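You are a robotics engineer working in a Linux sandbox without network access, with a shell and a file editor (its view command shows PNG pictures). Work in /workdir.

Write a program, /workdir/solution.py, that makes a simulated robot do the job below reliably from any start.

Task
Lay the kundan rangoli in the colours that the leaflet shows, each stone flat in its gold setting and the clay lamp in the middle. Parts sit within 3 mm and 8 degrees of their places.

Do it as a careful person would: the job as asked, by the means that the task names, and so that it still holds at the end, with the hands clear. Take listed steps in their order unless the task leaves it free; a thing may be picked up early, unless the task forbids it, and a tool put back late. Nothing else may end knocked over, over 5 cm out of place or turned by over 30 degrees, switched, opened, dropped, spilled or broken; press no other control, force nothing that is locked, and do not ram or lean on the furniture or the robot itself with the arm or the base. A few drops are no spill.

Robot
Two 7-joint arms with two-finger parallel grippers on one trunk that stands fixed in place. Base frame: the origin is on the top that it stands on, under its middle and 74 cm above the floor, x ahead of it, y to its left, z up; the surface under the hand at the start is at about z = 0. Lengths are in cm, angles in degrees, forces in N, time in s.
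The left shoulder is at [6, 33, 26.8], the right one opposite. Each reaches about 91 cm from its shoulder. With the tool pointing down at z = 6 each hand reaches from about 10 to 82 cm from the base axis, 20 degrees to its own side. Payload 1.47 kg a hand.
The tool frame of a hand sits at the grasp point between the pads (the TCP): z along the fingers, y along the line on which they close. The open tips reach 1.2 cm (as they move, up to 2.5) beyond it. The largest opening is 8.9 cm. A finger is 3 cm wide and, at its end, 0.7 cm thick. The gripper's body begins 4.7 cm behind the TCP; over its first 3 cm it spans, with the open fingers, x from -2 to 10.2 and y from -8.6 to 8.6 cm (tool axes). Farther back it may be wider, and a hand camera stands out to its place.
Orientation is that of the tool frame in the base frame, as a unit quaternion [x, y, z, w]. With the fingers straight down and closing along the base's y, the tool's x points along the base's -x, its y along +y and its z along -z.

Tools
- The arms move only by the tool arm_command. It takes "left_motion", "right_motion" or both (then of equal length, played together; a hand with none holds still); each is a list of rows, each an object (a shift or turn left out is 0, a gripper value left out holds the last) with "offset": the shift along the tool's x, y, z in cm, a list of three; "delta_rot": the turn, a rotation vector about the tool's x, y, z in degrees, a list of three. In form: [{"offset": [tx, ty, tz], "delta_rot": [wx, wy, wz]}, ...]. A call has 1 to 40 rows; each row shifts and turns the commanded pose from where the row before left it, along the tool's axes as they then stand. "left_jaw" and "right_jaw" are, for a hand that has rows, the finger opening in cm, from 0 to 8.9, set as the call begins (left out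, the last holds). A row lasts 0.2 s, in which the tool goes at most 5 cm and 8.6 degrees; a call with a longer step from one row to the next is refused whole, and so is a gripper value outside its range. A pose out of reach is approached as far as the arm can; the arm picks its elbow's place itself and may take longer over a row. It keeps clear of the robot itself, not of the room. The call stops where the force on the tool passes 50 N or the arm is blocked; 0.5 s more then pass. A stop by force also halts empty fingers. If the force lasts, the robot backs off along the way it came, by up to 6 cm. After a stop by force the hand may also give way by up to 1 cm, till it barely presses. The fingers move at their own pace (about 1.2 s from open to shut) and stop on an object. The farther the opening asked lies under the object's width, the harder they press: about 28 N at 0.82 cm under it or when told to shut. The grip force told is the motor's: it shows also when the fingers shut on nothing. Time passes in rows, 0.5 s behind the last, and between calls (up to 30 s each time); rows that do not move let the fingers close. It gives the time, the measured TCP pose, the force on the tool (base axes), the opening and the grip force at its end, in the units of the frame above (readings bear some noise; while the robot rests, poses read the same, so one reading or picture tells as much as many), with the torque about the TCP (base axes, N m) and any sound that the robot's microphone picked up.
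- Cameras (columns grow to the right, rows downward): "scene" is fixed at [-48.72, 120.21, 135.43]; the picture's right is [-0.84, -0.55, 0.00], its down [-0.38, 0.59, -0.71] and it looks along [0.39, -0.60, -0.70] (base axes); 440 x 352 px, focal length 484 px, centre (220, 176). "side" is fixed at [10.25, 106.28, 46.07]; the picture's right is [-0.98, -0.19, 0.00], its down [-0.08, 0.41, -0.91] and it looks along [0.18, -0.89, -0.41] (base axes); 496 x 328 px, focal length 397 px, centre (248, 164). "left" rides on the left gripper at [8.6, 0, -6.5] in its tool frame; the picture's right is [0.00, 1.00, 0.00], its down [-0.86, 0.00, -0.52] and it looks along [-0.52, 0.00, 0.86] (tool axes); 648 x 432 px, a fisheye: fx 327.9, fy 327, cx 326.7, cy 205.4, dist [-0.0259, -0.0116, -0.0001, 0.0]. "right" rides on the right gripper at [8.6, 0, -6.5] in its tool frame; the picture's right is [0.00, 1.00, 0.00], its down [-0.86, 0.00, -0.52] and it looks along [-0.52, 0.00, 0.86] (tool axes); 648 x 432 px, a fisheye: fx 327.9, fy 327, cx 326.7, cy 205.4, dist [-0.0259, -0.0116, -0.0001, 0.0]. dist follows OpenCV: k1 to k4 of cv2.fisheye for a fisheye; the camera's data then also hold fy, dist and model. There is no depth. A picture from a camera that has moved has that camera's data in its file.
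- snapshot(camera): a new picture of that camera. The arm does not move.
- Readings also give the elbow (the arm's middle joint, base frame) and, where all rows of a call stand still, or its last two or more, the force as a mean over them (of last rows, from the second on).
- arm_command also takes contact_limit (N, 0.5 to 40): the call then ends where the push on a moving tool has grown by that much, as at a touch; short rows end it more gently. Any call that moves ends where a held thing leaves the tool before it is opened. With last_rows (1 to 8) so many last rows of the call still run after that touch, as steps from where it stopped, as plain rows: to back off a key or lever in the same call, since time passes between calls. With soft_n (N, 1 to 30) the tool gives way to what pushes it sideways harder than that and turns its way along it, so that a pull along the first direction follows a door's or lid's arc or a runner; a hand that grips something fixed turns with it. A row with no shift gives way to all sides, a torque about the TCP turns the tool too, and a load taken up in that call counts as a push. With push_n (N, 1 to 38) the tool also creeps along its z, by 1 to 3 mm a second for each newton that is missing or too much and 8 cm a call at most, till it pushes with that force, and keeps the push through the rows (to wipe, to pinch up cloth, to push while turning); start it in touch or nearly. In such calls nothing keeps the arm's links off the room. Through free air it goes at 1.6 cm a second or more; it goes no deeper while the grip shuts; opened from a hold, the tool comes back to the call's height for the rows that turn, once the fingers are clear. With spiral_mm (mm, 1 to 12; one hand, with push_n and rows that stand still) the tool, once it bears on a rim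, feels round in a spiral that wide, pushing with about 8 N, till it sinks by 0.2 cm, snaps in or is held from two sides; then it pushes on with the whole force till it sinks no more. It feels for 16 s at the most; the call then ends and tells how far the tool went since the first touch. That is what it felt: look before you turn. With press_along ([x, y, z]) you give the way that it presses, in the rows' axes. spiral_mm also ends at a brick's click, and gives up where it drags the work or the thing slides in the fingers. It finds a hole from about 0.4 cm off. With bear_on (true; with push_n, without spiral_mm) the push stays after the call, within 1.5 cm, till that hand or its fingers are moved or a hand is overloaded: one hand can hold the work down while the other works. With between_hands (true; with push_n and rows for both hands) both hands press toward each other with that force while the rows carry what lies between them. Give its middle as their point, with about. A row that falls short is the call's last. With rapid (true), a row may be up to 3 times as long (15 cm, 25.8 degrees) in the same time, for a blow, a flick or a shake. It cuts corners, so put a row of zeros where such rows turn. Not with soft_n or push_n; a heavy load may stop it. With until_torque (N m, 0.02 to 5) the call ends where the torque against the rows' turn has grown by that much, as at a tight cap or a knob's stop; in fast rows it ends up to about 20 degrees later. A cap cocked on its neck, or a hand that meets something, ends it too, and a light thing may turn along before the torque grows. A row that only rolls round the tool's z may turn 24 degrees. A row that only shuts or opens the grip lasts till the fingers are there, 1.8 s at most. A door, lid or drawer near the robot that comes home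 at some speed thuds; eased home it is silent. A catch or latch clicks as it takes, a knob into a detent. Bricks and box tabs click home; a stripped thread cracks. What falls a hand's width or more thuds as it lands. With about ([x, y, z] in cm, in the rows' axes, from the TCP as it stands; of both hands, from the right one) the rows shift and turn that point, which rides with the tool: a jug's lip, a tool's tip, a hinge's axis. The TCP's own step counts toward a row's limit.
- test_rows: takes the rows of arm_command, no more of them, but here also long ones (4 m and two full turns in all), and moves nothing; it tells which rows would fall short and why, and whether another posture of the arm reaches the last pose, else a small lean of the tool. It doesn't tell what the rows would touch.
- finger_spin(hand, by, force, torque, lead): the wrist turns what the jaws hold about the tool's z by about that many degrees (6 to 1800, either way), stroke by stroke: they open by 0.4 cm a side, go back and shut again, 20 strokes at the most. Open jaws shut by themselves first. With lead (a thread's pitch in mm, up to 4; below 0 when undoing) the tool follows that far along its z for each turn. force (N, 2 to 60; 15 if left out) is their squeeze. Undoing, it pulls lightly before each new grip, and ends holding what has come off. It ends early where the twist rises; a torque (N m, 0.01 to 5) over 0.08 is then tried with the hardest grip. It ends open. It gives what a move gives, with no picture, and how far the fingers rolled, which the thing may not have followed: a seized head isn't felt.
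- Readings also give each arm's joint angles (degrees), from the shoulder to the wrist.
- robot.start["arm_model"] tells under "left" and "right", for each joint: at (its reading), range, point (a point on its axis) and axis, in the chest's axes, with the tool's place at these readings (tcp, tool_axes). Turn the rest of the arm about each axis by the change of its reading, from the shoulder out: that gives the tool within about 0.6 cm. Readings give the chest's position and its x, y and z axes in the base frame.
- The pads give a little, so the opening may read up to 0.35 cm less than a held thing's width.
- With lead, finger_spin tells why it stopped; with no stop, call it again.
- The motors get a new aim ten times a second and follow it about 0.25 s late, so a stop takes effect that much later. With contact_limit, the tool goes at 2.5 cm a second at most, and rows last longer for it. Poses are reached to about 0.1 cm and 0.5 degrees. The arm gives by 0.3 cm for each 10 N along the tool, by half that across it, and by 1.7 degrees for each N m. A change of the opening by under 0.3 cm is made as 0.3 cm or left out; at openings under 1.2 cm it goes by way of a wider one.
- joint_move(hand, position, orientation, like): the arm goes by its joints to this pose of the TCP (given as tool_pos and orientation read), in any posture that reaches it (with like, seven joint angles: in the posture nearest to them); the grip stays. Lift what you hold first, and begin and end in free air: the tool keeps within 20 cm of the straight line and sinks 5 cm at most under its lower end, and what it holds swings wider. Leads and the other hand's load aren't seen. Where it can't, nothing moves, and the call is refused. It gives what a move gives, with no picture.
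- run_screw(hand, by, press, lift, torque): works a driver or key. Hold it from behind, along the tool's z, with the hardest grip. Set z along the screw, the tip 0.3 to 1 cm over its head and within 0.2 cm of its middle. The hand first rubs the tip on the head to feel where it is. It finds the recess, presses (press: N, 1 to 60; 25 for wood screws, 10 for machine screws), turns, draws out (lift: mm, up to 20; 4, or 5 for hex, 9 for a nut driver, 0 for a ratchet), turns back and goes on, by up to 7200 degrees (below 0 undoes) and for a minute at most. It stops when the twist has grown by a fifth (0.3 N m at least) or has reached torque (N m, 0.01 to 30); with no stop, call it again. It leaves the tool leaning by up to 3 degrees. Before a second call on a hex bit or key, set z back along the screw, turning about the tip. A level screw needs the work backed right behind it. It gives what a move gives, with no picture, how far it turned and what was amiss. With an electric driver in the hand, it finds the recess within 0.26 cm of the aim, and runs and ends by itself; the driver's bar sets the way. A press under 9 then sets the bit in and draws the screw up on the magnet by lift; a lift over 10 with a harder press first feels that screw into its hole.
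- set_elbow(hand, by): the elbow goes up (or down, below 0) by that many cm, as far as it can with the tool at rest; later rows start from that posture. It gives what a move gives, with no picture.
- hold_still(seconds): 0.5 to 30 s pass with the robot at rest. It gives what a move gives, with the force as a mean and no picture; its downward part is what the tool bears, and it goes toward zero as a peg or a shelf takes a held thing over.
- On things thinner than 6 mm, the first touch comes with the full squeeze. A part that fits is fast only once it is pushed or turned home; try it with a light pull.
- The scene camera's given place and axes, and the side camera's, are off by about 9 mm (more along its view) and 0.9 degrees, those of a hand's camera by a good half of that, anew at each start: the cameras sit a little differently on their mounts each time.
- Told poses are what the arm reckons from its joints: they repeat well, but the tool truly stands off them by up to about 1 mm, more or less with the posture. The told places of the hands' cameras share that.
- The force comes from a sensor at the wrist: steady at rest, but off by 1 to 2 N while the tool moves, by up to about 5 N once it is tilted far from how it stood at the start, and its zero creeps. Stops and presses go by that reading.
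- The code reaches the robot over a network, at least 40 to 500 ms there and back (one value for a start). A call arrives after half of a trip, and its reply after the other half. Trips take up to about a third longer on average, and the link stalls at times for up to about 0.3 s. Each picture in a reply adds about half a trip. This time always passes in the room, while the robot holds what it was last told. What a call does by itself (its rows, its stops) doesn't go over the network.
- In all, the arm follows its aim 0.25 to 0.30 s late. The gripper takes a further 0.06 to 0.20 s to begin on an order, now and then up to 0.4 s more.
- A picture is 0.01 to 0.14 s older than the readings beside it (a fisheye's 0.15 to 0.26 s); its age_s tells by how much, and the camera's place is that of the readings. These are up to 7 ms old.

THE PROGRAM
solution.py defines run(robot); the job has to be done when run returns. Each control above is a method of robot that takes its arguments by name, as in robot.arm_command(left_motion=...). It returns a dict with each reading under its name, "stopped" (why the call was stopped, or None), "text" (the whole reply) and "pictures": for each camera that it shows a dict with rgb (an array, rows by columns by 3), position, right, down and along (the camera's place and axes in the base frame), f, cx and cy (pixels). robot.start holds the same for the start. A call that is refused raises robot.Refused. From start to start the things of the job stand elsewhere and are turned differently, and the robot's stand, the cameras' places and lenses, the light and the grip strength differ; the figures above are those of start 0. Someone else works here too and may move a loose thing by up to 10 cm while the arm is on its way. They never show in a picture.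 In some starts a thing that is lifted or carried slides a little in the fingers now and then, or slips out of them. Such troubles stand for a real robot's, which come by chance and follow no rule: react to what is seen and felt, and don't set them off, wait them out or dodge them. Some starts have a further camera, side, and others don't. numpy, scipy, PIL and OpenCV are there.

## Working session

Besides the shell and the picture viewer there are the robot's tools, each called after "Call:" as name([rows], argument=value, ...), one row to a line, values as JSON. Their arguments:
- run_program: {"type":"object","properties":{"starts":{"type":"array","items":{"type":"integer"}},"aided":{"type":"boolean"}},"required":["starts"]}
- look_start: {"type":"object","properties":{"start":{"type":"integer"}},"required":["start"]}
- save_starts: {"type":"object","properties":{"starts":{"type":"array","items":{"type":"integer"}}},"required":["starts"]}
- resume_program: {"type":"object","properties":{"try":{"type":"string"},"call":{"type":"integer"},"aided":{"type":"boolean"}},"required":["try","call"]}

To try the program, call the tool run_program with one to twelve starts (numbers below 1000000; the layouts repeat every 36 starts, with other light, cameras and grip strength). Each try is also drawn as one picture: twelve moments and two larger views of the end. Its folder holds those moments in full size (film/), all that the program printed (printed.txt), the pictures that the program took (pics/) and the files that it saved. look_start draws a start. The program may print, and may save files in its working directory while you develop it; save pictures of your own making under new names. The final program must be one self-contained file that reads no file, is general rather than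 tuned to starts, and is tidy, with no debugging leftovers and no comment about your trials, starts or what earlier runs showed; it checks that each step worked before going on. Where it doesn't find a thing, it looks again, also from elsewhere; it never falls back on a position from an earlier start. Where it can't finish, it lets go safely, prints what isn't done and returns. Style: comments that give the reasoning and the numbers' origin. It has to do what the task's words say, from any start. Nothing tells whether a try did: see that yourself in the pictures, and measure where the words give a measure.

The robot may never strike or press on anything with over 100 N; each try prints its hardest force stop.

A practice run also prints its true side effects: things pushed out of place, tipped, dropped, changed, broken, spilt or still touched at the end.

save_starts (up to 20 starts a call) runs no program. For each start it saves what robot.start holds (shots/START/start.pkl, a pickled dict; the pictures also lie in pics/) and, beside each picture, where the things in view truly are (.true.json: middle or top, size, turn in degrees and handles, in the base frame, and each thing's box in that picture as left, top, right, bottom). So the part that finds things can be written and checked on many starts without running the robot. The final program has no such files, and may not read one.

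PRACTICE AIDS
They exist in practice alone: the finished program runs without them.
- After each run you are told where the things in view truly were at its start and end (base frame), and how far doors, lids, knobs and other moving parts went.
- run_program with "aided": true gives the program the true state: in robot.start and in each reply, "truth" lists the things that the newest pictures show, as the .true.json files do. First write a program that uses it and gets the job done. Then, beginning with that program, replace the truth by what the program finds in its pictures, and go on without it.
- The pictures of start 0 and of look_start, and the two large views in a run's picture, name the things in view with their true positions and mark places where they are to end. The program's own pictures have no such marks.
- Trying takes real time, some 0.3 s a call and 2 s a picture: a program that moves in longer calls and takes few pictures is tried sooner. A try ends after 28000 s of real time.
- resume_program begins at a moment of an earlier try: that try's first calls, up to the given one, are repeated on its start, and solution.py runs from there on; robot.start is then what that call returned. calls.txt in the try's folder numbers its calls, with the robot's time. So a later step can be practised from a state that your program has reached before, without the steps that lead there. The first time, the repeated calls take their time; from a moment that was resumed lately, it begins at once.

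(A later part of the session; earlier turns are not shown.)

Call:
run_program(starts=[18,5,28,23,9,12,33,11], aided=true)

```text
start 18: the program ran to its end; ended at 1040 s after 470 calls; force stops 0; side effects: none; picture: runs/019_start18/film.png
truly, at the start (base frame, cm): drop stone middle [43.9, -22.3, 1.9], turned 110.0 degrees; drop stone middle [45.5, 49.2, 1.6], turned 97.0 degrees; drop stone middle [33.5, -20.3, 1.9], turned 4.0 degrees; drop stone middle [20.6, 55.1, 1.0], turned -74.0 degrees; drop stone middle [21.0, 38.3, 1.9], turned -1.0 degrees; drop stone middle [14.2, 18.2, 1.0], turned -175.0 degrees; diamond stone middle [34.5, -33.9, 1.9], turned 154.0 degrees; diamond stone middle [37.5, -42.7, 1.0], turned -100.0 degrees; diamond stone middle [47.5, -31.1, 1.9], turned -37.0 degrees; diamond stone middle [28.7, 51.6, 1.0], turned 153.0 degrees; diamond stone middle [47.2, 25.7, 1.9], turned -116.0 degrees; diamond stone middle [17.7, -17.5, 1.4], turned -60.0 degrees; octagon stone middle [9.2, -1.7, 1.0], turned -45.0 degrees; octagon stone middle [24.6, -31.4, 1.9], turned 3.0 degrees; octagon stone middle [46.6, 40.5, 1.9], turned 94.0 degrees; octagon stone middle [6.3, 19.6, 1.0], turned 131.0 degrees
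truly, at the end (base frame, cm): drop stone middle [28.5, 10.5, 2.8], turned 150.0 degrees; drop stone middle [28.5, 3.5, 2.8], turned -150.0 degrees; drop stone middle [34.5, 0.1, 2.8], turned -90.0 degrees; drop stone middle [40.5, 3.6, 2.8], turned -30.0 degrees; drop stone middle [40.6, 10.5, 2.8], turned 30.0 degrees; drop stone middle [34.5, 13.9, 2.8], turned 90.0 degrees; diamond stone middle [23.8, 7.1, 2.8], turned 0.0 degrees; diamond stone middle [45.2, 7.1, 2.8], turned -180.0 degrees; diamond stone middle [39.9, -2.2, 2.8], turned -60.0 degrees; diamond stone middle [29.2, 16.2, 2.8], turned 120.0 degrees; diamond stone middle [39.9, 16.3, 2.8], turned 60.0 degrees; diamond stone middle [29.1, -2.3, 2.8], turned -120.0 degrees; octagon stone middle [23.9, 13.2, 2.8], turned -120.0 degrees; octagon stone middle [23.8, 0.8, 2.8], turned 75.0 degrees; octagon stone middle [45.1, 13.2, 2.8], turned -150.0 degrees; octagon stone middle [34.5, 19.3, 2.8], turned 135.0 degrees
laid 19 setbacks 3 calls 470 real 948

start 5: the program ran to its end; ended at 1232 s after 544 calls; force stops 0; side effects: none; picture: runs/019_start5/film.png
truly, at the start (base frame, cm): drop stone middle [13.2, -19.5, 1.6], turned 108.0 degrees; drop stone middle [14.3, 50.9, 1.0], turned 69.0 degrees; drop stone middle [33.0, -27.8, 1.9], turned 93.0 degrees; drop stone middle [39.8, 23.9, 1.9], turned -27.0 degrees; drop stone middle [3.8, 19.9, 1.0], turned 99.0 degrees; drop stone middle [26.1, 49.6, 1.0], turned 80.0 degrees; diamond stone middle [22.1, -20.4, 1.9], turned -86.0 degrees; diamond stone middle [23.8, -41.5, 1.0], turned 36.0 degrees; diamond stone middle [8.1, -8.4, 1.0], turned -153.0 degrees; diamond stone middle [18.4, 33.7, 1.9], turned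 175.0 degrees; diamond stone middle [41.6, 31.8, 1.9], turned -151.0 degrees; diamond stone middle [44.0, -32.8, 1.9], turned -8.0 degrees; octagon stone middle [28.4, -21.6, 1.9], turned 104.0 degrees; octagon stone middle [46.9, -24.7, 1.5], turned 78.0 degrees; octagon stone middle [34.4, 47.2, 1.0], turned 169.0 degrees; octagon stone middle [12.6, 42.7, 1.0], turned 129.0 degrees
truly, at the end (base frame, cm): drop stone middle [29.5, -4.9, 2.8], turned -90.0 degrees; drop stone middle [23.5, -1.5, 2.8], turned -150.0 degrees; drop stone middle [35.6, 5.5, 2.8], turned 30.0 degrees; drop stone middle [29.5, 9.0, 2.8], turned 91.0 degrees; drop stone middle [23.4, 5.5, 2.8], turned 150.0 degrees; drop stone middle [35.5, -1.5, 2.8], turned -30.0 degrees; diamond stone middle [34.9, -7.3, 2.8], turned 120.0 degrees; diamond stone middle [24.1, -7.2, 2.8], turned -120.0 degrees; diamond stone middle [18.8, 2.0, 2.8], turned -180.0 degrees; diamond stone middle [24.1, 11.3, 2.8], turned -60.0 degrees; diamond stone middle [34.9, 11.3, 2.8], turned 60.0 degrees; diamond stone middle [40.2, 2.0, 2.8], turned -1.0 degrees; octagon stone middle [29.5, -10.3, 2.8], turned 45.0 degrees; octagon stone middle [40.2, -4.2, 2.8], turned 150.0 degrees; octagon stone middle [40.2, 8.2, 2.8], turned -16.0 degrees; octagon stone middle [18.8, -4.2, 2.8], turned -105.0 degrees
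laid 19 setbacks 8 calls 544 real 1134

start 28: the program ran to its end; ended at 1114 s after 502 calls; force stops 0; side effects: none; picture: runs/019_start28/film.png
truly, at the start (base frame, cm): drop stone middle [33.1, -19.1, 1.9], turned -31.0 degrees; drop stone middle [28.0, 41.9, 1.9], turned 72.0 degrees; drop stone middle [26.1, -31.5, 1.9], turned 151.0 degrees; drop stone middle [30.2, 30.9, 1.9], turned 87.0 degrees; drop stone middle [30.7, 20.6, 1.9], turned -12.0 degrees; drop stone middle [44.6, 30.4, 1.9], turned -45.0 degrees; diamond stone middle [6.6, -7.7, 1.0], turned 52.0 degrees; diamond stone middle [-1.3, -10.2, 1.0], turned -22.0 degrees; diamond stone middle [39.2, -28.0, 1.9], turned -40.0 degrees; diamond stone middle [21.3, 52.0, 1.0], turned 77.0 degrees; diamond stone middle [9.2, 43.7, 1.0], turned -97.0 degrees; diamond stone middle [15.8, -31.9, 1.9], turned -169.0 degrees; octagon stone middle [8.5, -22.7, 1.0], turned 149.0 degrees; octagon stone middle [25.8, -37.2, 1.9], turned -98.0 degrees; octagon stone middle [37.0, 20.5, 1.9], turned 42.0 degrees; octagon stone middle [21.6, 41.5, 1.9], turned 36.0 degrees
truly, at the end (base frame, cm): drop stone middle [29.5, -4.9, 2.8], turned -90.0 degrees; drop stone middle [23.5, -1.5, 2.8], turned -150.0 degrees; drop stone middle [23.4, 5.5, 2.8], turned 150.0 degrees; drop stone middle [29.5, 8.9, 2.8], turned 90.0 degrees; drop stone middle [35.5, 5.5, 2.8], turned 30.0 degrees; drop stone middle [35.5, -1.5, 2.8], turned -29.0 degrees; diamond stone middle [34.9, -7.3, 2.8], turned -60.0 degrees; diamond stone middle [24.2, -7.3, 2.8], turned 60.0 degrees; diamond stone middle [18.8, 2.0, 2.8], turned 0.0 degrees; diamond stone middle [24.1, 11.2, 2.8], turned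 -60.0 degrees; diamond stone middle [34.8, 11.3, 2.8], turned -120.0 degrees; diamond stone middle [40.1, 2.0, 2.8], turned 0.0 degrees; octagon stone middle [40.1, 8.2, 2.8], turned 120.0 degrees; octagon stone middle [18.8, -4.1, 2.8], turned -105.0 degrees; octagon stone middle [18.9, 8.1, 2.8], turned 60.0 degrees; octagon stone middle [40.1, -4.2, 2.8], turned -165.0 degrees
laid 19 setbacks 1 calls 502 real 1055

start 23: the program ran to its end; ended at 1131 s after 486 calls; force stops 0; side effects: none; picture: runs/019_start23/film.png
truly, at the start (base frame, cm): drop stone middle [24.3, -48.7, 1.0], turned 136.0 degrees; drop stone middle [35.7, 29.9, 1.9], turned 12.0 degrees; drop stone middle [30.2, -31.6, 1.9], turned 26.0 degrees; drop stone middle [48.3, 28.5, 1.9], turned -165.0 degrees; drop stone middle [18.8, 16.1, 1.9], turned -25.0 degrees; drop stone middle [27.7, 18.4, 1.9], turned -56.0 degrees; diamond stone middle [38.6, -25.5, 1.9], turned 83.0 degrees; diamond stone middle [16.8, -31.1, 1.3], turned 110.0 degrees; diamond stone middle [50.9, -35.8, 1.9], turned -51.0 degrees; diamond stone middle [42.4, 44.7, 1.0], turned 43.0 degrees; diamond stone middle [44.1, 16.6, 1.9], turned 92.0 degrees; diamond stone middle [49.9, -29.8, 1.9], turned 1.0 degrees; octagon stone middle [38.2, -20.3, 1.9], turned 2.0 degrees; octagon stone middle [9.8, -42.9, 1.0], turned 23.0 degrees; octagon stone middle [4.5, 19.9, 1.0], turned -87.0 degrees; octagon stone middle [35.8, 19.7, 1.9], turned 36.0 degrees
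truly, at the end (base frame, cm): drop stone middle [40.6, 0.5, 2.8], turned 30.0 degrees; drop stone middle [34.5, 4.0, 2.8], turned 90.0 degrees; drop stone middle [34.5, -10.0, 2.8], turned -90.0 degrees; drop stone middle [40.5, -6.5, 2.8], turned -30.0 degrees; drop stone middle [28.5, 0.5, 2.8], turned 150.0 degrees; drop stone middle [28.5, -6.5, 2.8], turned -150.0 degrees; diamond stone middle [39.9, -12.3, 2.8], turned -60.0 degrees; diamond stone middle [29.2, -12.3, 2.8], turned 60.0 degrees; diamond stone middle [23.8, -3.0, 2.8], turned 0.0 degrees; diamond stone middle [29.2, 6.3, 2.8], turned 120.0 degrees; diamond stone middle [39.8, 6.2, 2.8], turned 60.0 degrees; diamond stone middle [45.2, -3.0, 2.8], turned -180.0 degrees; octagon stone middle [45.2, 3.2, 2.8], turned 30.0 degrees; octagon stone middle [45.2, -9.1, 2.8], turned 15.0 degrees; octagon stone middle [23.8, 3.1, 2.8], turned -165.0 degrees; octagon stone middle [34.5, 9.3, 2.8], turned -90.0 degrees
laid 19 setbacks 1 calls 486 real 1026

start 9: the program ran to its end; ended at 1328 s after 567 calls; force stops 0; side effects: none; picture: runs/019_start9/film.png
truly, at the start (base frame, cm): drop stone middle [44.6, -13.0, 1.9], turned -158.0 degrees; drop stone middle [25.3, 28.8, 1.9], turned 56.0 degrees; drop stone middle [31.7, -39.6, 1.0], turned -113.0 degrees; drop stone middle [33.1, 26.2, 1.9], turned 78.0 degrees; drop stone middle [47.6, 33.6, 1.9], turned -124.0 degrees; drop stone middle [12.3, 22.7, 1.0], turned -150.0 degrees; diamond stone middle [7.1, -10.9, 1.0], turned 80.0 degrees; diamond stone middle [53.1, -26.3, 1.3], turned 113.0 degrees; diamond stone middle [54.3, -20.0, 1.0], turned 89.0 degrees; diamond stone middle [19.6, 39.4, 1.9], turned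 -32.0 degrees; diamond stone middle [28.5, 43.7, 1.9], turned 79.0 degrees; diamond stone middle [40.5, -20.0, 1.9], turned -44.0 degrees; octagon stone middle [14.3, -17.7, 1.0], turned -177.0 degrees; octagon stone middle [34.2, -15.6, 1.9], turned 92.0 degrees; octagon stone middle [48.4, 47.8, 1.9], turned -19.0 degrees; octagon stone middle [40.7, 43.6, 1.9], turned -5.0 degrees
truly, at the end (base frame, cm): drop stone middle [28.5, 10.5, 2.8], turned 150.0 degrees; drop stone middle [40.5, 3.6, 2.8], turned -29.0 degrees; drop stone middle [34.5, 0.1, 2.8], turned -90.0 degrees; drop stone middle [34.5, 14.0, 2.8], turned 90.0 degrees; drop stone middle [40.5, 10.5, 2.8], turned 30.0 degrees; drop stone middle [28.5, 3.6, 2.8], turned -150.0 degrees; diamond stone middle [23.8, 7.0, 2.8], turned 0.0 degrees; diamond stone middle [45.2, 7.1, 2.8], turned 1.0 degrees; diamond stone middle [39.9, -2.2, 2.8], turned 120.0 degrees; diamond stone middle [29.1, 16.3, 2.8], turned -60.0 degrees; diamond stone middle [39.9, 16.3, 2.8], turned 60.0 degrees; diamond stone middle [29.2, -2.2, 2.8], turned 60.0 degrees; octagon stone middle [23.9, 13.2, 2.8], turned 60.0 degrees; octagon stone middle [45.2, 0.9, 2.8], turned 150.0 degrees; octagon stone middle [45.2, 13.2, 2.8], turned 120.0 degrees; octagon stone middle [34.4, 19.3, 2.8], turned -135.0 degrees
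laid 19 setbacks 6 calls 567 real 1207

start 12: the program ran to its end; ended at 1202 s after 547 calls; force stops 0; side effects: none; picture: runs/019_start12/film.png
truly, at the start (base frame, cm): drop stone middle [39.0, -28.9, 1.9], turned 110.0 degrees; drop stone middle [48.9, 47.2, 1.9], turned -91.0 degrees; drop stone middle [24.5, -29.7, 1.9], turned 131.0 degrees; drop stone middle [12.0, 17.9, 1.0], turned -114.0 degrees; drop stone middle [35.3, 57.0, 1.0], turned -26.0 degrees; drop stone middle [31.0, 33.0, 1.9], turned -97.0 degrees; diamond stone middle [39.7, -16.1, 1.9], turned -83.0 degrees; diamond stone middle [16.4, -17.8, 1.3], turned -106.0 degrees; diamond stone middle [38.8, -40.8, 1.0], turned -4.0 degrees; diamond stone middle [17.7, 48.7, 1.4], turned 177.0 degrees; diamond stone middle [23.3, 37.9, 1.9], turned -15.0 degrees; diamond stone middle [8.7, -5.4, 1.0], turned 4.0 degrees; octagon stone middle [33.7, -14.5, 1.9], turned 104.0 degrees; octagon stone middle [28.1, -40.2, 1.0], turned 61.0 degrees; octagon stone middle [34.1, 41.3, 1.9], turned 67.0 degrees; octagon stone middle [29.4, 50.1, 1.3], turned -179.0 degrees
truly, at the end (base frame, cm): drop stone middle [34.5, 0.1, 2.8], turned -90.0 degrees; drop stone middle [40.5, 3.5, 2.8], turned -30.0 degrees; drop stone middle [28.5, 10.5, 2.8], turned 150.0 degrees; drop stone middle [34.5, 14.0, 2.8], turned 90.0 degrees; drop stone middle [40.5, 10.5, 2.8], turned 30.0 degrees; drop stone middle [28.4, 3.5, 2.8], turned -150.0 degrees; diamond stone middle [39.9, -2.3, 2.8], turned -60.0 degrees; diamond stone middle [45.3, 7.0, 2.8], turned 0.0 degrees; diamond stone middle [23.9, 7.0, 2.8], turned 180.0 degrees; diamond stone middle [29.2, 16.3, 2.8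], turned 120.0 degrees; diamond stone middle [39.9, 16.3, 2.8], turned 60.0 degrees; diamond stone middle [29.1, -2.3, 2.8], turned 60.0 degrees; octagon stone middle [23.9, 13.1, 2.8], turned 60.0 degrees; octagon stone middle [45.1, 0.9, 2.8], turned -120.0 degrees; octagon stone middle [45.1, 13.2, 2.8], turned -104.0 degrees; octagon stone middle [23.9, 0.9, 2.8], turned -150.0 degrees
laid 19 setbacks 3 calls 547 real 1085

start 33: the program ran to its end; ended at 763 s after 406 calls; force stops 0; side effects: none; picture: runs/019_start33/film.png
truly, at the start (base frame, cm): drop stone middle [25.7, -25.8, 1.5], turned 63.0 degrees; drop stone middle [40.2, 65.1, 1.0], turned 41.0 degrees; drop stone middle [39.3, -31.3, 1.0], turned 149.0 degrees; drop stone middle [27.1, 46.3, 1.9], turned -126.0 degrees; drop stone middle [19.7, 55.1, 1.9], turned 22.0 degrees; drop stone middle [17.6, 62.8, 1.0], turned 25.0 degrees; diamond stone middle [46.6, -13.3, 1.9], turned 43.0 degrees; diamond stone middle [30.9, -18.3, 1.9], turned -43.0 degrees; diamond stone middle [17.2, -25.6, 1.0], turned 27.0 degrees; diamond stone middle [46.6, 53.4, 1.9], turned 66.0 degrees; diamond stone middle [33.0, 36.8, 1.9], turned -128.0 degrees; diamond stone middle [10.6, -3.2, 1.0], turned 35.0 degrees; octagon stone middle [50.5, -21.3, 1.9], turned -170.0 degrees; octagon stone middle [29.6, -1.1, 1.9], turned 49.0 degrees; octagon stone middle [30.5, 53.4, 1.9], turned 146.0 degrees; octagon stone middle [47.3, 41.0, 1.9], turned 58.0 degrees
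truly, at the end (base frame, cm): drop stone middle [34.5, 10.0, 2.8], turned -90.0 degrees; drop stone middle [40.5, 13.5, 2.8], turned -30.0 degrees; drop stone middle [28.5, 20.5, 2.8], turned 150.0 degrees; drop stone middle [34.5, 23.9, 2.8], turned 90.0 degrees; drop stone middle [40.5, 20.5, 2.8], turned 30.0 degrees; drop stone middle [28.5, 13.5, 2.8], turned -150.0 degrees; diamond stone middle [39.8, 7.8, 2.8], turned -60.0 degrees; diamond stone middle [29.2, 26.2, 2.8], turned -60.0 degrees; diamond stone middle [23.8, 17.0, 2.8], turned 0.0 degrees; diamond stone middle [45.2, 17.0, 2.8], turned 0.0 degrees; diamond stone middle [39.9, 26.2, 2.8], turned -120.0 degrees; diamond stone middle [29.2, 7.7, 2.8], turned 60.0 degrees; octagon stone middle [23.8, 23.2, 2.8], turned -120.0 degrees; octagon stone middle [45.2, 10.9, 2.8], turned 150.0 degrees; octagon stone middle [45.1, 23.1, 2.8], turned -105.0 degrees; octagon stone middle [34.5, 29.3, 2.8], turned 0.0 degrees
laid 19 setbacks 0 calls 406 real 742

start 11: the program ran to its end; ended at 1110 s after 511 calls; force stops 0; side effects: none; picture: runs/019_start11/film.png
truly, at the start (base frame, cm): drop stone middle [36.2, -19.2, 1.9], turned -106.0 degrees; drop stone middle [25.1, 30.6, 1.9], turned -70.0 degrees; drop stone middle [28.5, -40.2, 1.0], turned -150.0 degrees; drop stone middle [32.1, 52.4, 1.0], turned -117.0 degrees; drop stone middle [7.3, 18.8, 1.0], turned -157.0 degrees; drop stone middle [15.2, 19.3, 1.0], turned -9.0 degrees; diamond stone middle [43.8, -23.2, 1.9], turned 57.0 degrees; diamond stone middle [8.7, -16.7, 1.0], turned -127.0 degrees; diamond stone middle [34.7, -32.3, 1.9], turned 176.0 degrees; diamond stone middle [48.3, 40.7, 1.9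], turned -175.0 degrees; diamond stone middle [42.6, 30.5, 1.9], turned 65.0 degrees; diamond stone middle [52.8, -28.3, 1.3], turned 81.0 degrees; octagon stone middle [22.7, -17.5, 1.9], turned 3.0 degrees; octagon stone middle [13.6, -5.5, 1.0], turned -179.0 degrees; octagon stone middle [39.5, 42.3, 1.9], turned -142.0 degrees; octagon stone middle [43.9, 50.1, 1.3], turned 6.0 degrees
truly, at the end (base frame, cm): drop stone middle [28.4, 10.5, 2.8], turned 150.0 degrees; drop stone middle [34.5, 14.0, 2.8], turned 90.0 degrees; drop stone middle [34.5, 0.1, 2.8], turned -90.0 degrees; drop stone middle [28.5, 3.5, 2.8], turned -150.0 degrees; drop stone middle [2.4, 23.9, 1.0], turned -143.0 degrees; drop stone middle [40.6, 3.5, 2.8], turned -30.0 degrees; diamond stone middle [39.9, -2.2, 2.8], turned -60.0 degrees; diamond stone middle [29.2, 16.3, 2.8], turned -60.0 degrees; diamond stone middle [23.8, 7.0, 2.8], turned 180.0 degrees; diamond stone middle [45.2, 7.0, 2.8], turned -1.0 degrees; diamond stone middle [39.8, 16.2, 2.8], turned 60.0 degrees; diamond stone middle [29.2, -2.3, 2.8], turned -120.0 degrees; octagon stone middle [34.5, -5.3, 2.8], turned -135.0 degrees; octagon stone middle [23.8, 0.9, 2.8], turned -105.0 degrees; octagon stone middle [45.2, 13.2, 2.8], turned -106.0 degrees; octagon stone middle [34.5, 19.3, 2.8], turned -90.0 degrees
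Not done: the red drop at 30 degrees
laid 18 setbacks 6 calls 511 real 1006
```

```bash
cd /workdir; cat > dev/sb.sh <<'E'
#!/bin/bash
for d in /workdir/runs/$1_*; do echo "--- ${d##*_}: $(tail -1 $d/printed.txt)"; grep -h "SETBACK\|REFUSED\|check seat\|search\|out of reach\|NONE\|thud\|Error" $d/log.txt | sed 's/!! SETBACK//; s/(fit.*//; s/  */ /g' | cut -c1-${2:-110}; done
E
chmod +x dev/sb.sh; dev/sb.sh 019; grep -n "red" runs/019_start11/log.txt | grep -v "held\|seated\|refit" | cut -c1-170 | head -60
```

```text
--- start11: laid 18 setbacks 6 calls 511 real 1006
[ 165 340] the red drop is not where it was measured 
[ 186 382] the red drop is no longer where it was 
[ 192 396] grasp NONE
[ 192 396] no free grasp on the red drop 
[ 198 411] grasp NONE
[ 198 411] no free grasp on the red drop 
[ 204 426] grasp NONE
[ 204 426] no free grasp on the red drop 
[ 211 443] grasp NONE
[ 211 443] no free grasp on the red drop 
--- start12: laid 19 setbacks 3 calls 547 real 1085
[ 45 87] search clay
[ 134 280] grasp NONE
[ 170 360] grasp NONE
[ 249 523] the blue diamond stands on the rim 
[ 330 711] REFUSED joint_move it found no way there; nothing moved [ 65.7 -18.4 5.1 155.4 -9. 66.4 -90.9] [ 59
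[ 367 795] the blue diamond has moved in the fingers 
[ 446 970] grasp NONE
[ 454 988] what was taken for a red drop does not fit one 
--- start18: laid 19 setbacks 3 calls 470 real 948
[ 264 571] the blue diamond has moved in the fingers 
[ 298 646] the orange diamond has moved in the fingers 
[ 305 664] the blue diamond is no longer where it was 
--- start23: laid 19 setbacks 1 calls 486 real 1026
[ 155 352] the green drop is not where it was measured 
[ 190 426] check seat green drop
--- start28: laid 19 setbacks 1 calls 502 real 1055
[ 402 895] the yellow octagon stands on the rim 
[ 499 1108] check seat pink octagon
--- start33: laid 19 setbacks 0 calls 406 real 742
--- start5: laid 19 setbacks 8 calls 544 real 1134
[ 46 99] the clay lamp is no longer where it was 
[ 46 99] search clay
[ 57 130] the clay lamp is not in the fingers 
[ 90 212] REFUSED joint_move it found no way there; nothing moved [ 52.3 -26.5 2.6 162. 7.2 69.4 -145.5] [ 59.
[ 159 372] the red drop is not in the fingers 
[ 194 436] the red drop stands on the rim 
[ 269 608] the blue diamond is no longer where it was 
[ 355 799] the blue diamond is no longer where it was 
[ 410 916] the blue diamond is no longer where it was 
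[ 499 1130] the pink octagon has moved in the fingers 
--- start9: laid 19 setbacks 6 calls 567 real 1207
[ 72 156] the red drop is not where it was measured 
[ 141 308] the green drop stands on the rim 
[ 226 520] the green drop stands on the rim 
[ 242 563] the red drop has moved in the fingers 
[ 376 887] joint_move right at [45.2 -6.72 11.95] w 1.61 F [-1.7, 3.0, -0.2] STOP:(right hand): the held thing
[ 376 887] the arm did not arrive: stopped (right hand): the held thing left the tool; the commanded pose is n
[ 376 887] the orange diamond is not in the fingers 
12:[  47   79]   part red [ 7.46 18.96  1.  ] 2 35
20:[  47   79]   part red [ 36.27 -18.96   1.9 ] 2 36
21:[  47   79]   part red [ 29.06 -39.97   1.  ] 4 37
56:[  77  153] == handle red drop [ 36.6  -19.13   1.9 ] setbacks 0 seen 7 True
57:[  81  160]   lying red [79, 81] [ 36.21 -19.18   1.94] tilt 0.0 yaw -105.9 face 0 score 0.84 props 0 cpu 0.6 TRUE d=[0.01 0.02 0.04] yaw -106.0 tilt 0
73:[  94  189] == handle red drop [ 28.78 -40.26   1.  ] setbacks 0 seen 8 True
74:[  98  194]   lying red [96, 98] [ 28.66 -40.13   1.06] tilt 0.1 yaw -150.2 face 0 score 0.74 props 0 cpu 0.6 TRUE d=[0.16 0.07 0.06] yaw -150.0 tilt 0
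92:[ 116  231]   lying red [114, 116] None face None score 0.00 props 0 cpu 0.0 
128:[ 153  312] == handle red drop [ 7.8  18.95  1.  ] setbacks 0 seen 5 True
129:[ 161  330]   lying red [158, 161] [ 7.28 18.82  1.  ] tilt 0.0 yaw -157.7 face 0 score 0.77 props 0 cpu 0.6 TRUE d=[-0.02  0.02  0.  ] yaw -157.0 tilt 0
133:[ 165  340]   !! SETBACK the red drop is not where it was measured (fit 0.16)
151:[ 184  380] == handle red drop [ 7.25 18.82  0.96] setbacks 1 seen 8 True
152:[ 186  382]   new part red drop [ 3.01 23.89  1.  ] 23
153:[ 186  382]   gone red drop [ 7.25 18.82  0.96]
154:[ 186  382]   !! SETBACK the red drop is no longer where it was (fit 0.86)
155:[ 186  382] == handle red drop [ 3.01 23.89  1.  ] setbacks 0 seen 1 True
156:[ 192  396]   lying red [189, 192] [ 2.45 23.91  1.02] tilt 0.0 yaw -145.1 face 0 score 0.74 props 0 cpu 0.5 TRUE d=[0.05 0.01 0.02] yaw -143.0 tilt 0
158:[ 192  396]   !! SETBACK no free grasp on the red drop (fit 0.32)
159:[ 192  396] == handle red drop [ 2.45 23.91  1.02] setbacks 2 seen 3 True
160:[ 198  411]   lying red [195, 198] [ 2.45 23.91  1.01] tilt 0.0 yaw -145.4 face 0 score 0.73 props 0 cpu 0.6 TRUE d=[0.05 0.01 0.01] yaw -143.0 tilt 0
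162:[ 198  411]   !! SETBACK no free grasp on the red drop (fit 0.33)
163:[ 198  411] == handle red drop [ 2.45 23.91  1.01] setbacks 4 seen 5 True
164:[ 204  426]   lying red [201, 204] [ 2.44 23.89  1.  ] tilt 0.0 yaw -145.4 face 0 score 0.75 props 0 cpu 0.6 TRUE d=[ 0.04 -0.01 -0.  ] yaw -143.0 tilt 0
166:[ 204  426]   !! SETBACK no free grasp on the red drop (fit 0.32)
167:[ 204  426] == handle red drop [ 2.44 23.89  1.  ] setbacks 6 seen 7 True
168:[ 211  443]   lying red [207, 211] [ 2.44 23.9   1.02] tilt 0.0 yaw -145.5 face 0 score 0.75 props 0 cpu 0.6 TRUE d=[0.04 0.   0.02] yaw -143.0 tilt 0
170:[ 211  443]   !! SETBACK no free grasp on the red drop (fit 0.29)
507:[ 511 1110] END laid 18 loose [('red', array([ 2.44, 23.9 ,  1.02]))]
```

```bash
cd /workdir && awk -F'[][ ]+' '($2<=50) || ($2>=128 && $2<=140) || ($2>=165 && $2<=176)|| ($2>=440 && $2<=460)' runs/019_start12/log.txt | grep -v "plate\|joint_move\|arm_comm\|refit\|held\|touch" | cut -c1-150; echo; grep -B4 "blue diamond is no" runs/019_start5/log.txt | cut -c1-150; grep "part blue" runs/019_start5/log.txt
```

```text
[  45   87] room [ 18.95  50.95 -33.96  47.94] -62.9 72.5 [52.8   6.89] crgrgrgobobobypypyp
[  45   87]   parts 20 bbbgggggoooppprrryyy
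[  45   87]   part red [34.99 57.12  1.  ] 3 35
[  45   87]   part green [30.84 31.92  1.9 ] 2 33
[  45   87]   part green [31.36 35.03  1.9 ] 1 34
[  45   87]   part green [48.92 47.39  1.9 ] 3 35
[  45   87]   part green [49.01 49.61  1.  ] 1 43
[  45   87]   part orange [17.71 48.63  1.  ] 3 34
[  45   87]   part blue [23.32 37.83  1.9 ] 2 37
[  45   87]   part pink [29.55 49.93  1.  ] 3 37
[  45   87]   part pink [46.46 37.44  1.9 ] 3 35
[  45   87]   part yellow [34.1  41.29  1.9 ] 3 36
[  45   87]   part red [ 24.61 -29.85   1.9 ] 5 37
[  45   87]   part green [11.99 18.23  1.  ] 2 34
[  45   87]   part orange [ 8.61 -5.34  1.  ] 3 33
[  45   87]   part orange [ 16.43 -17.64   1.  ] 5 32
[  45   87]   part blue [ 39.5  -16.03   1.9 ] 5 33
[  45   87]   part yellow [ 13.91 -10.83   1.  ] 4 32
[  45   87]   part red [ 38.97 -29.24   1.9 ] 3 34
[  45   87]   part blue [ 38.58 -40.73   1.  ] 4 34
[  45   87]   part pink [ 28.5  -40.14   1.  ] 4 35
[  45   87]   part yellow [ 33.56 -14.42   1.9 ] 4 35
[  45   87]   search clay
[ 130  272]   seated 130 green drop 90 off [-0.    0.25 -0.  ] turn 2.2 score 0.69 TRUE d=[-0.03 -0.04  0.06] yaw 90.0 tilt 0
[ 130  272] == handle green drop [30.84 31.92  1.9 ] setbacks 0 seen 4 True
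[ 134  280]   lying green [132, 134] [30.95 32.95  1.94] tilt 0.0 yaw -96.6 face 0 score 0.78 props 0 cpu 0.6 TRUE d=[-0.05 -0.05  0.04] yaw -97.0 til
[ 134  280]   lying green [132, 134] [30.95 32.94  1.96] tilt 0.0 yaw -96.6 face 0 score 0.80 props 1 cpu 0.7 TRUE d=[-0.05 -0.06  0.06] yaw -97.0 til
[ 134  280]   grasp NONE
[ 134  280] == handle green drop [30.95 32.94  1.96] setbacks 0 seen 1 False
[ 138  288]   lying green [136, 138] [30.95 32.95  1.94] tilt 0.1 yaw -96.7 face 0 score 0.76 props 0 cpu 0.6 TRUE d=[-0.05 -0.05  0.04] yaw -97.0 til
[ 138  288]   grasp left ASIDE tool [31.02 33.59  3.66] tilt 0 open 4.4 cost 13 q [ -1. -33.  -0. 170.  -0.  43. -98.] cpu 0.9
[ 166  352]   seated 166 green drop 210 off [-0.   -0.01 -0.  ] turn 0.8 score 0.85 TRUE d=[0.04 0.04 0.06] yaw -150.0 tilt 0
[ 166  352] == handle green drop [48.27 45.64  1.9 ] setbacks 0 seen 6 True
[ 170  360]   lying green [168, 170] [48.85 47.14  1.9 ] tilt 0.0 yaw -90.7 face 0 score 0.75 props 0 cpu 0.6 TRUE d=[-0.05 -0.06  0.  ] yaw -91.0 til
[ 170  360]   lying green [168, 170] [48.85 47.14  1.91] tilt 0.0 yaw -90.7 face 0 score 0.76 props 1 cpu 0.6 TRUE d=[-0.05 -0.06  0.01] yaw -91.0 til
[ 170  360]   grasp NONE
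[ 170  360] == handle green drop [48.85 47.14  1.91] setbacks 0 seen 1 False
[ 174  369]   lying green [172, 174] [48.88 47.15  1.96] tilt 0.0 yaw -91.0 face 0 score 0.80 props 0 cpu 0.6 TRUE d=[-0.02 -0.05  0.06] yaw -91.0 til
[ 174  369]   grasp left ASIDE tool [48.89 47.79  3.68] tilt 0 open 4.4 cost 13 q [-19.   8.   0. 130.  -0.  42.  70.] cpu 0.9
[ 442  963]   seated 442 yellow octagon 30 off [-0.08  0.05  0.  ] turn 1.9 score 0.72 TRUE d=[ 0.04 -0.04  0.06] yaw -104.0 tilt 0
[ 442  963] == handle pink octagon [29.51 50.2   1.  ] setbacks 0 seen 30 True
[ 446  970]   lying pink [444, 446] [29.41 50.07  1.3 ] tilt 90.0 yaw 0.5 face 2 score 0.79 props 0 cpu 0.2 TRUE d=[ 0.01 -0.03  0.  ] yaw -179.0 tilt
[ 446  970]   lying red [444, 446] None face None score 0.00 props 1 cpu 0.0 
[ 446  970]   grasp NONE
[ 446  970] == handle red drop [29.6  49.15  1.  ] setbacks 0 seen 1 False
[ 450  978]   lying red [448, 450] None face None score 0.00 props 1 cpu 0.0 
[ 452  981]   lying red [448, 450, 452] [29.74 50.27  0.36] tilt 0.1 yaw 90.3 face 0 score 0.00 props 1 cpu 0.7 TRUE d=[ 0.34  0.17 -0.94] yaw -179.0 
[ 454  988]   lying red [450, 452, 454] [29.08 50.26  1.43] tilt 40.6 yaw 138.4 face None score 0.05 props 1 cpu 0.7 TRUE d=[-0.32  0.16  0.13] yaw -1
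[ 454  988]   !! SETBACK what was taken for a red drop does not fit one (fit 0.20)
[ 454  988] == handle yellow octagon [ 14.   -10.91   1.05] setbacks 0 seen 11 True
[ 460 1002]   lying yellow [458, 460] [ 14.02 -10.91   0.99] tilt 0.0 yaw -43.0 face 0 score 0.77 props 0 cpu 0.3 
[ 460 1002]   grasp right straight tool [ 14.14 -10.59   3.23] tilt 8 open 3.6 cost 25 q [ 65. -27.   5. 164.   3.  51.  -2.] cpu 0.7

[ 267  605]   seated 267 red drop 150 off [-0.04  0.01 -0.  ] turn 0.2 score 0.88 TRUE d=[ 0.07 -0.02  0.06] yaw 150.0 tilt 0
[ 267  605] == handle blue diamond [30.58 -5.38  2.86] setbacks 0 seen 1 True
[ 269  608]   new part blue diamond [  8.53 -15.54   1.  ] 38
[ 269  608]   gone blue diamond [30.58 -5.38  2.86]
[ 269  608]   !! SETBACK the blue diamond is no longer where it was (fit 0.88)
--
[ 347  782] == handle blue diamond [34.15 29.99  1.9 ] setbacks 0 seen 2 True
[ 351  791]   lying blue [349, 351] None face None score 0.00 props 0 cpu 0.0 
[ 353  796]   lying blue [349, 351, 353] None face None score 0.00 props 0 cpu 0.0 
[ 355  799]   gone blue diamond [34.15 29.99  1.9 ]
[ 355  799]   !! SETBACK the blue diamond is no longer where it was (fit 0.51)
--
[ 408  913]   plate 408 [0.01 0.02 0.06]
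[ 408  913]   seated 408 yellow octagon 270 off [0.04 0.07 0.  ] turn 0.1 score 0.62 TRUE d=[-0.01 -0.02  0.06] yaw 45.0 tilt 0
[ 408  913] == handle blue diamond [31.19  5.63  2.86] setbacks 0 seen 1 False
[ 410  916]   gone blue diamond [31.19  5.63  2.86]
[ 410  916]   !! SETBACK the blue diamond is no longer where it was (fit 0.62)
[  44   96]   part blue [41.64 31.82  1.9 ] 4 37
[  44   96]   part blue [ 8.06 -8.33  1.  ] 5 35
[  44   96]   part blue [ 22.01 -20.32   1.9 ] 5 34
[  44   96]   part blue [34.15 29.99  1.9 ] 2 55
[ 254  571]   new part blue diamond [30.58 -5.38  2.86] 32
[ 269  608]   new part blue diamond [  8.53 -15.54   1.  ] 38
[ 290  653]   new part blue diamond [44.16 -2.77  2.86] 42
[ 307  692]   new part blue diamond [ 8.99 15.44  1.  ] 34
[ 393  880]   new part blue diamond [31.19  5.63  2.86] 32
[ 427  952]   new part blue diamond [11.93 29.42  1.  ] 34
[ 444  995]   new part blue diamond [ 18.54 -35.4    1.9 ] 34
```

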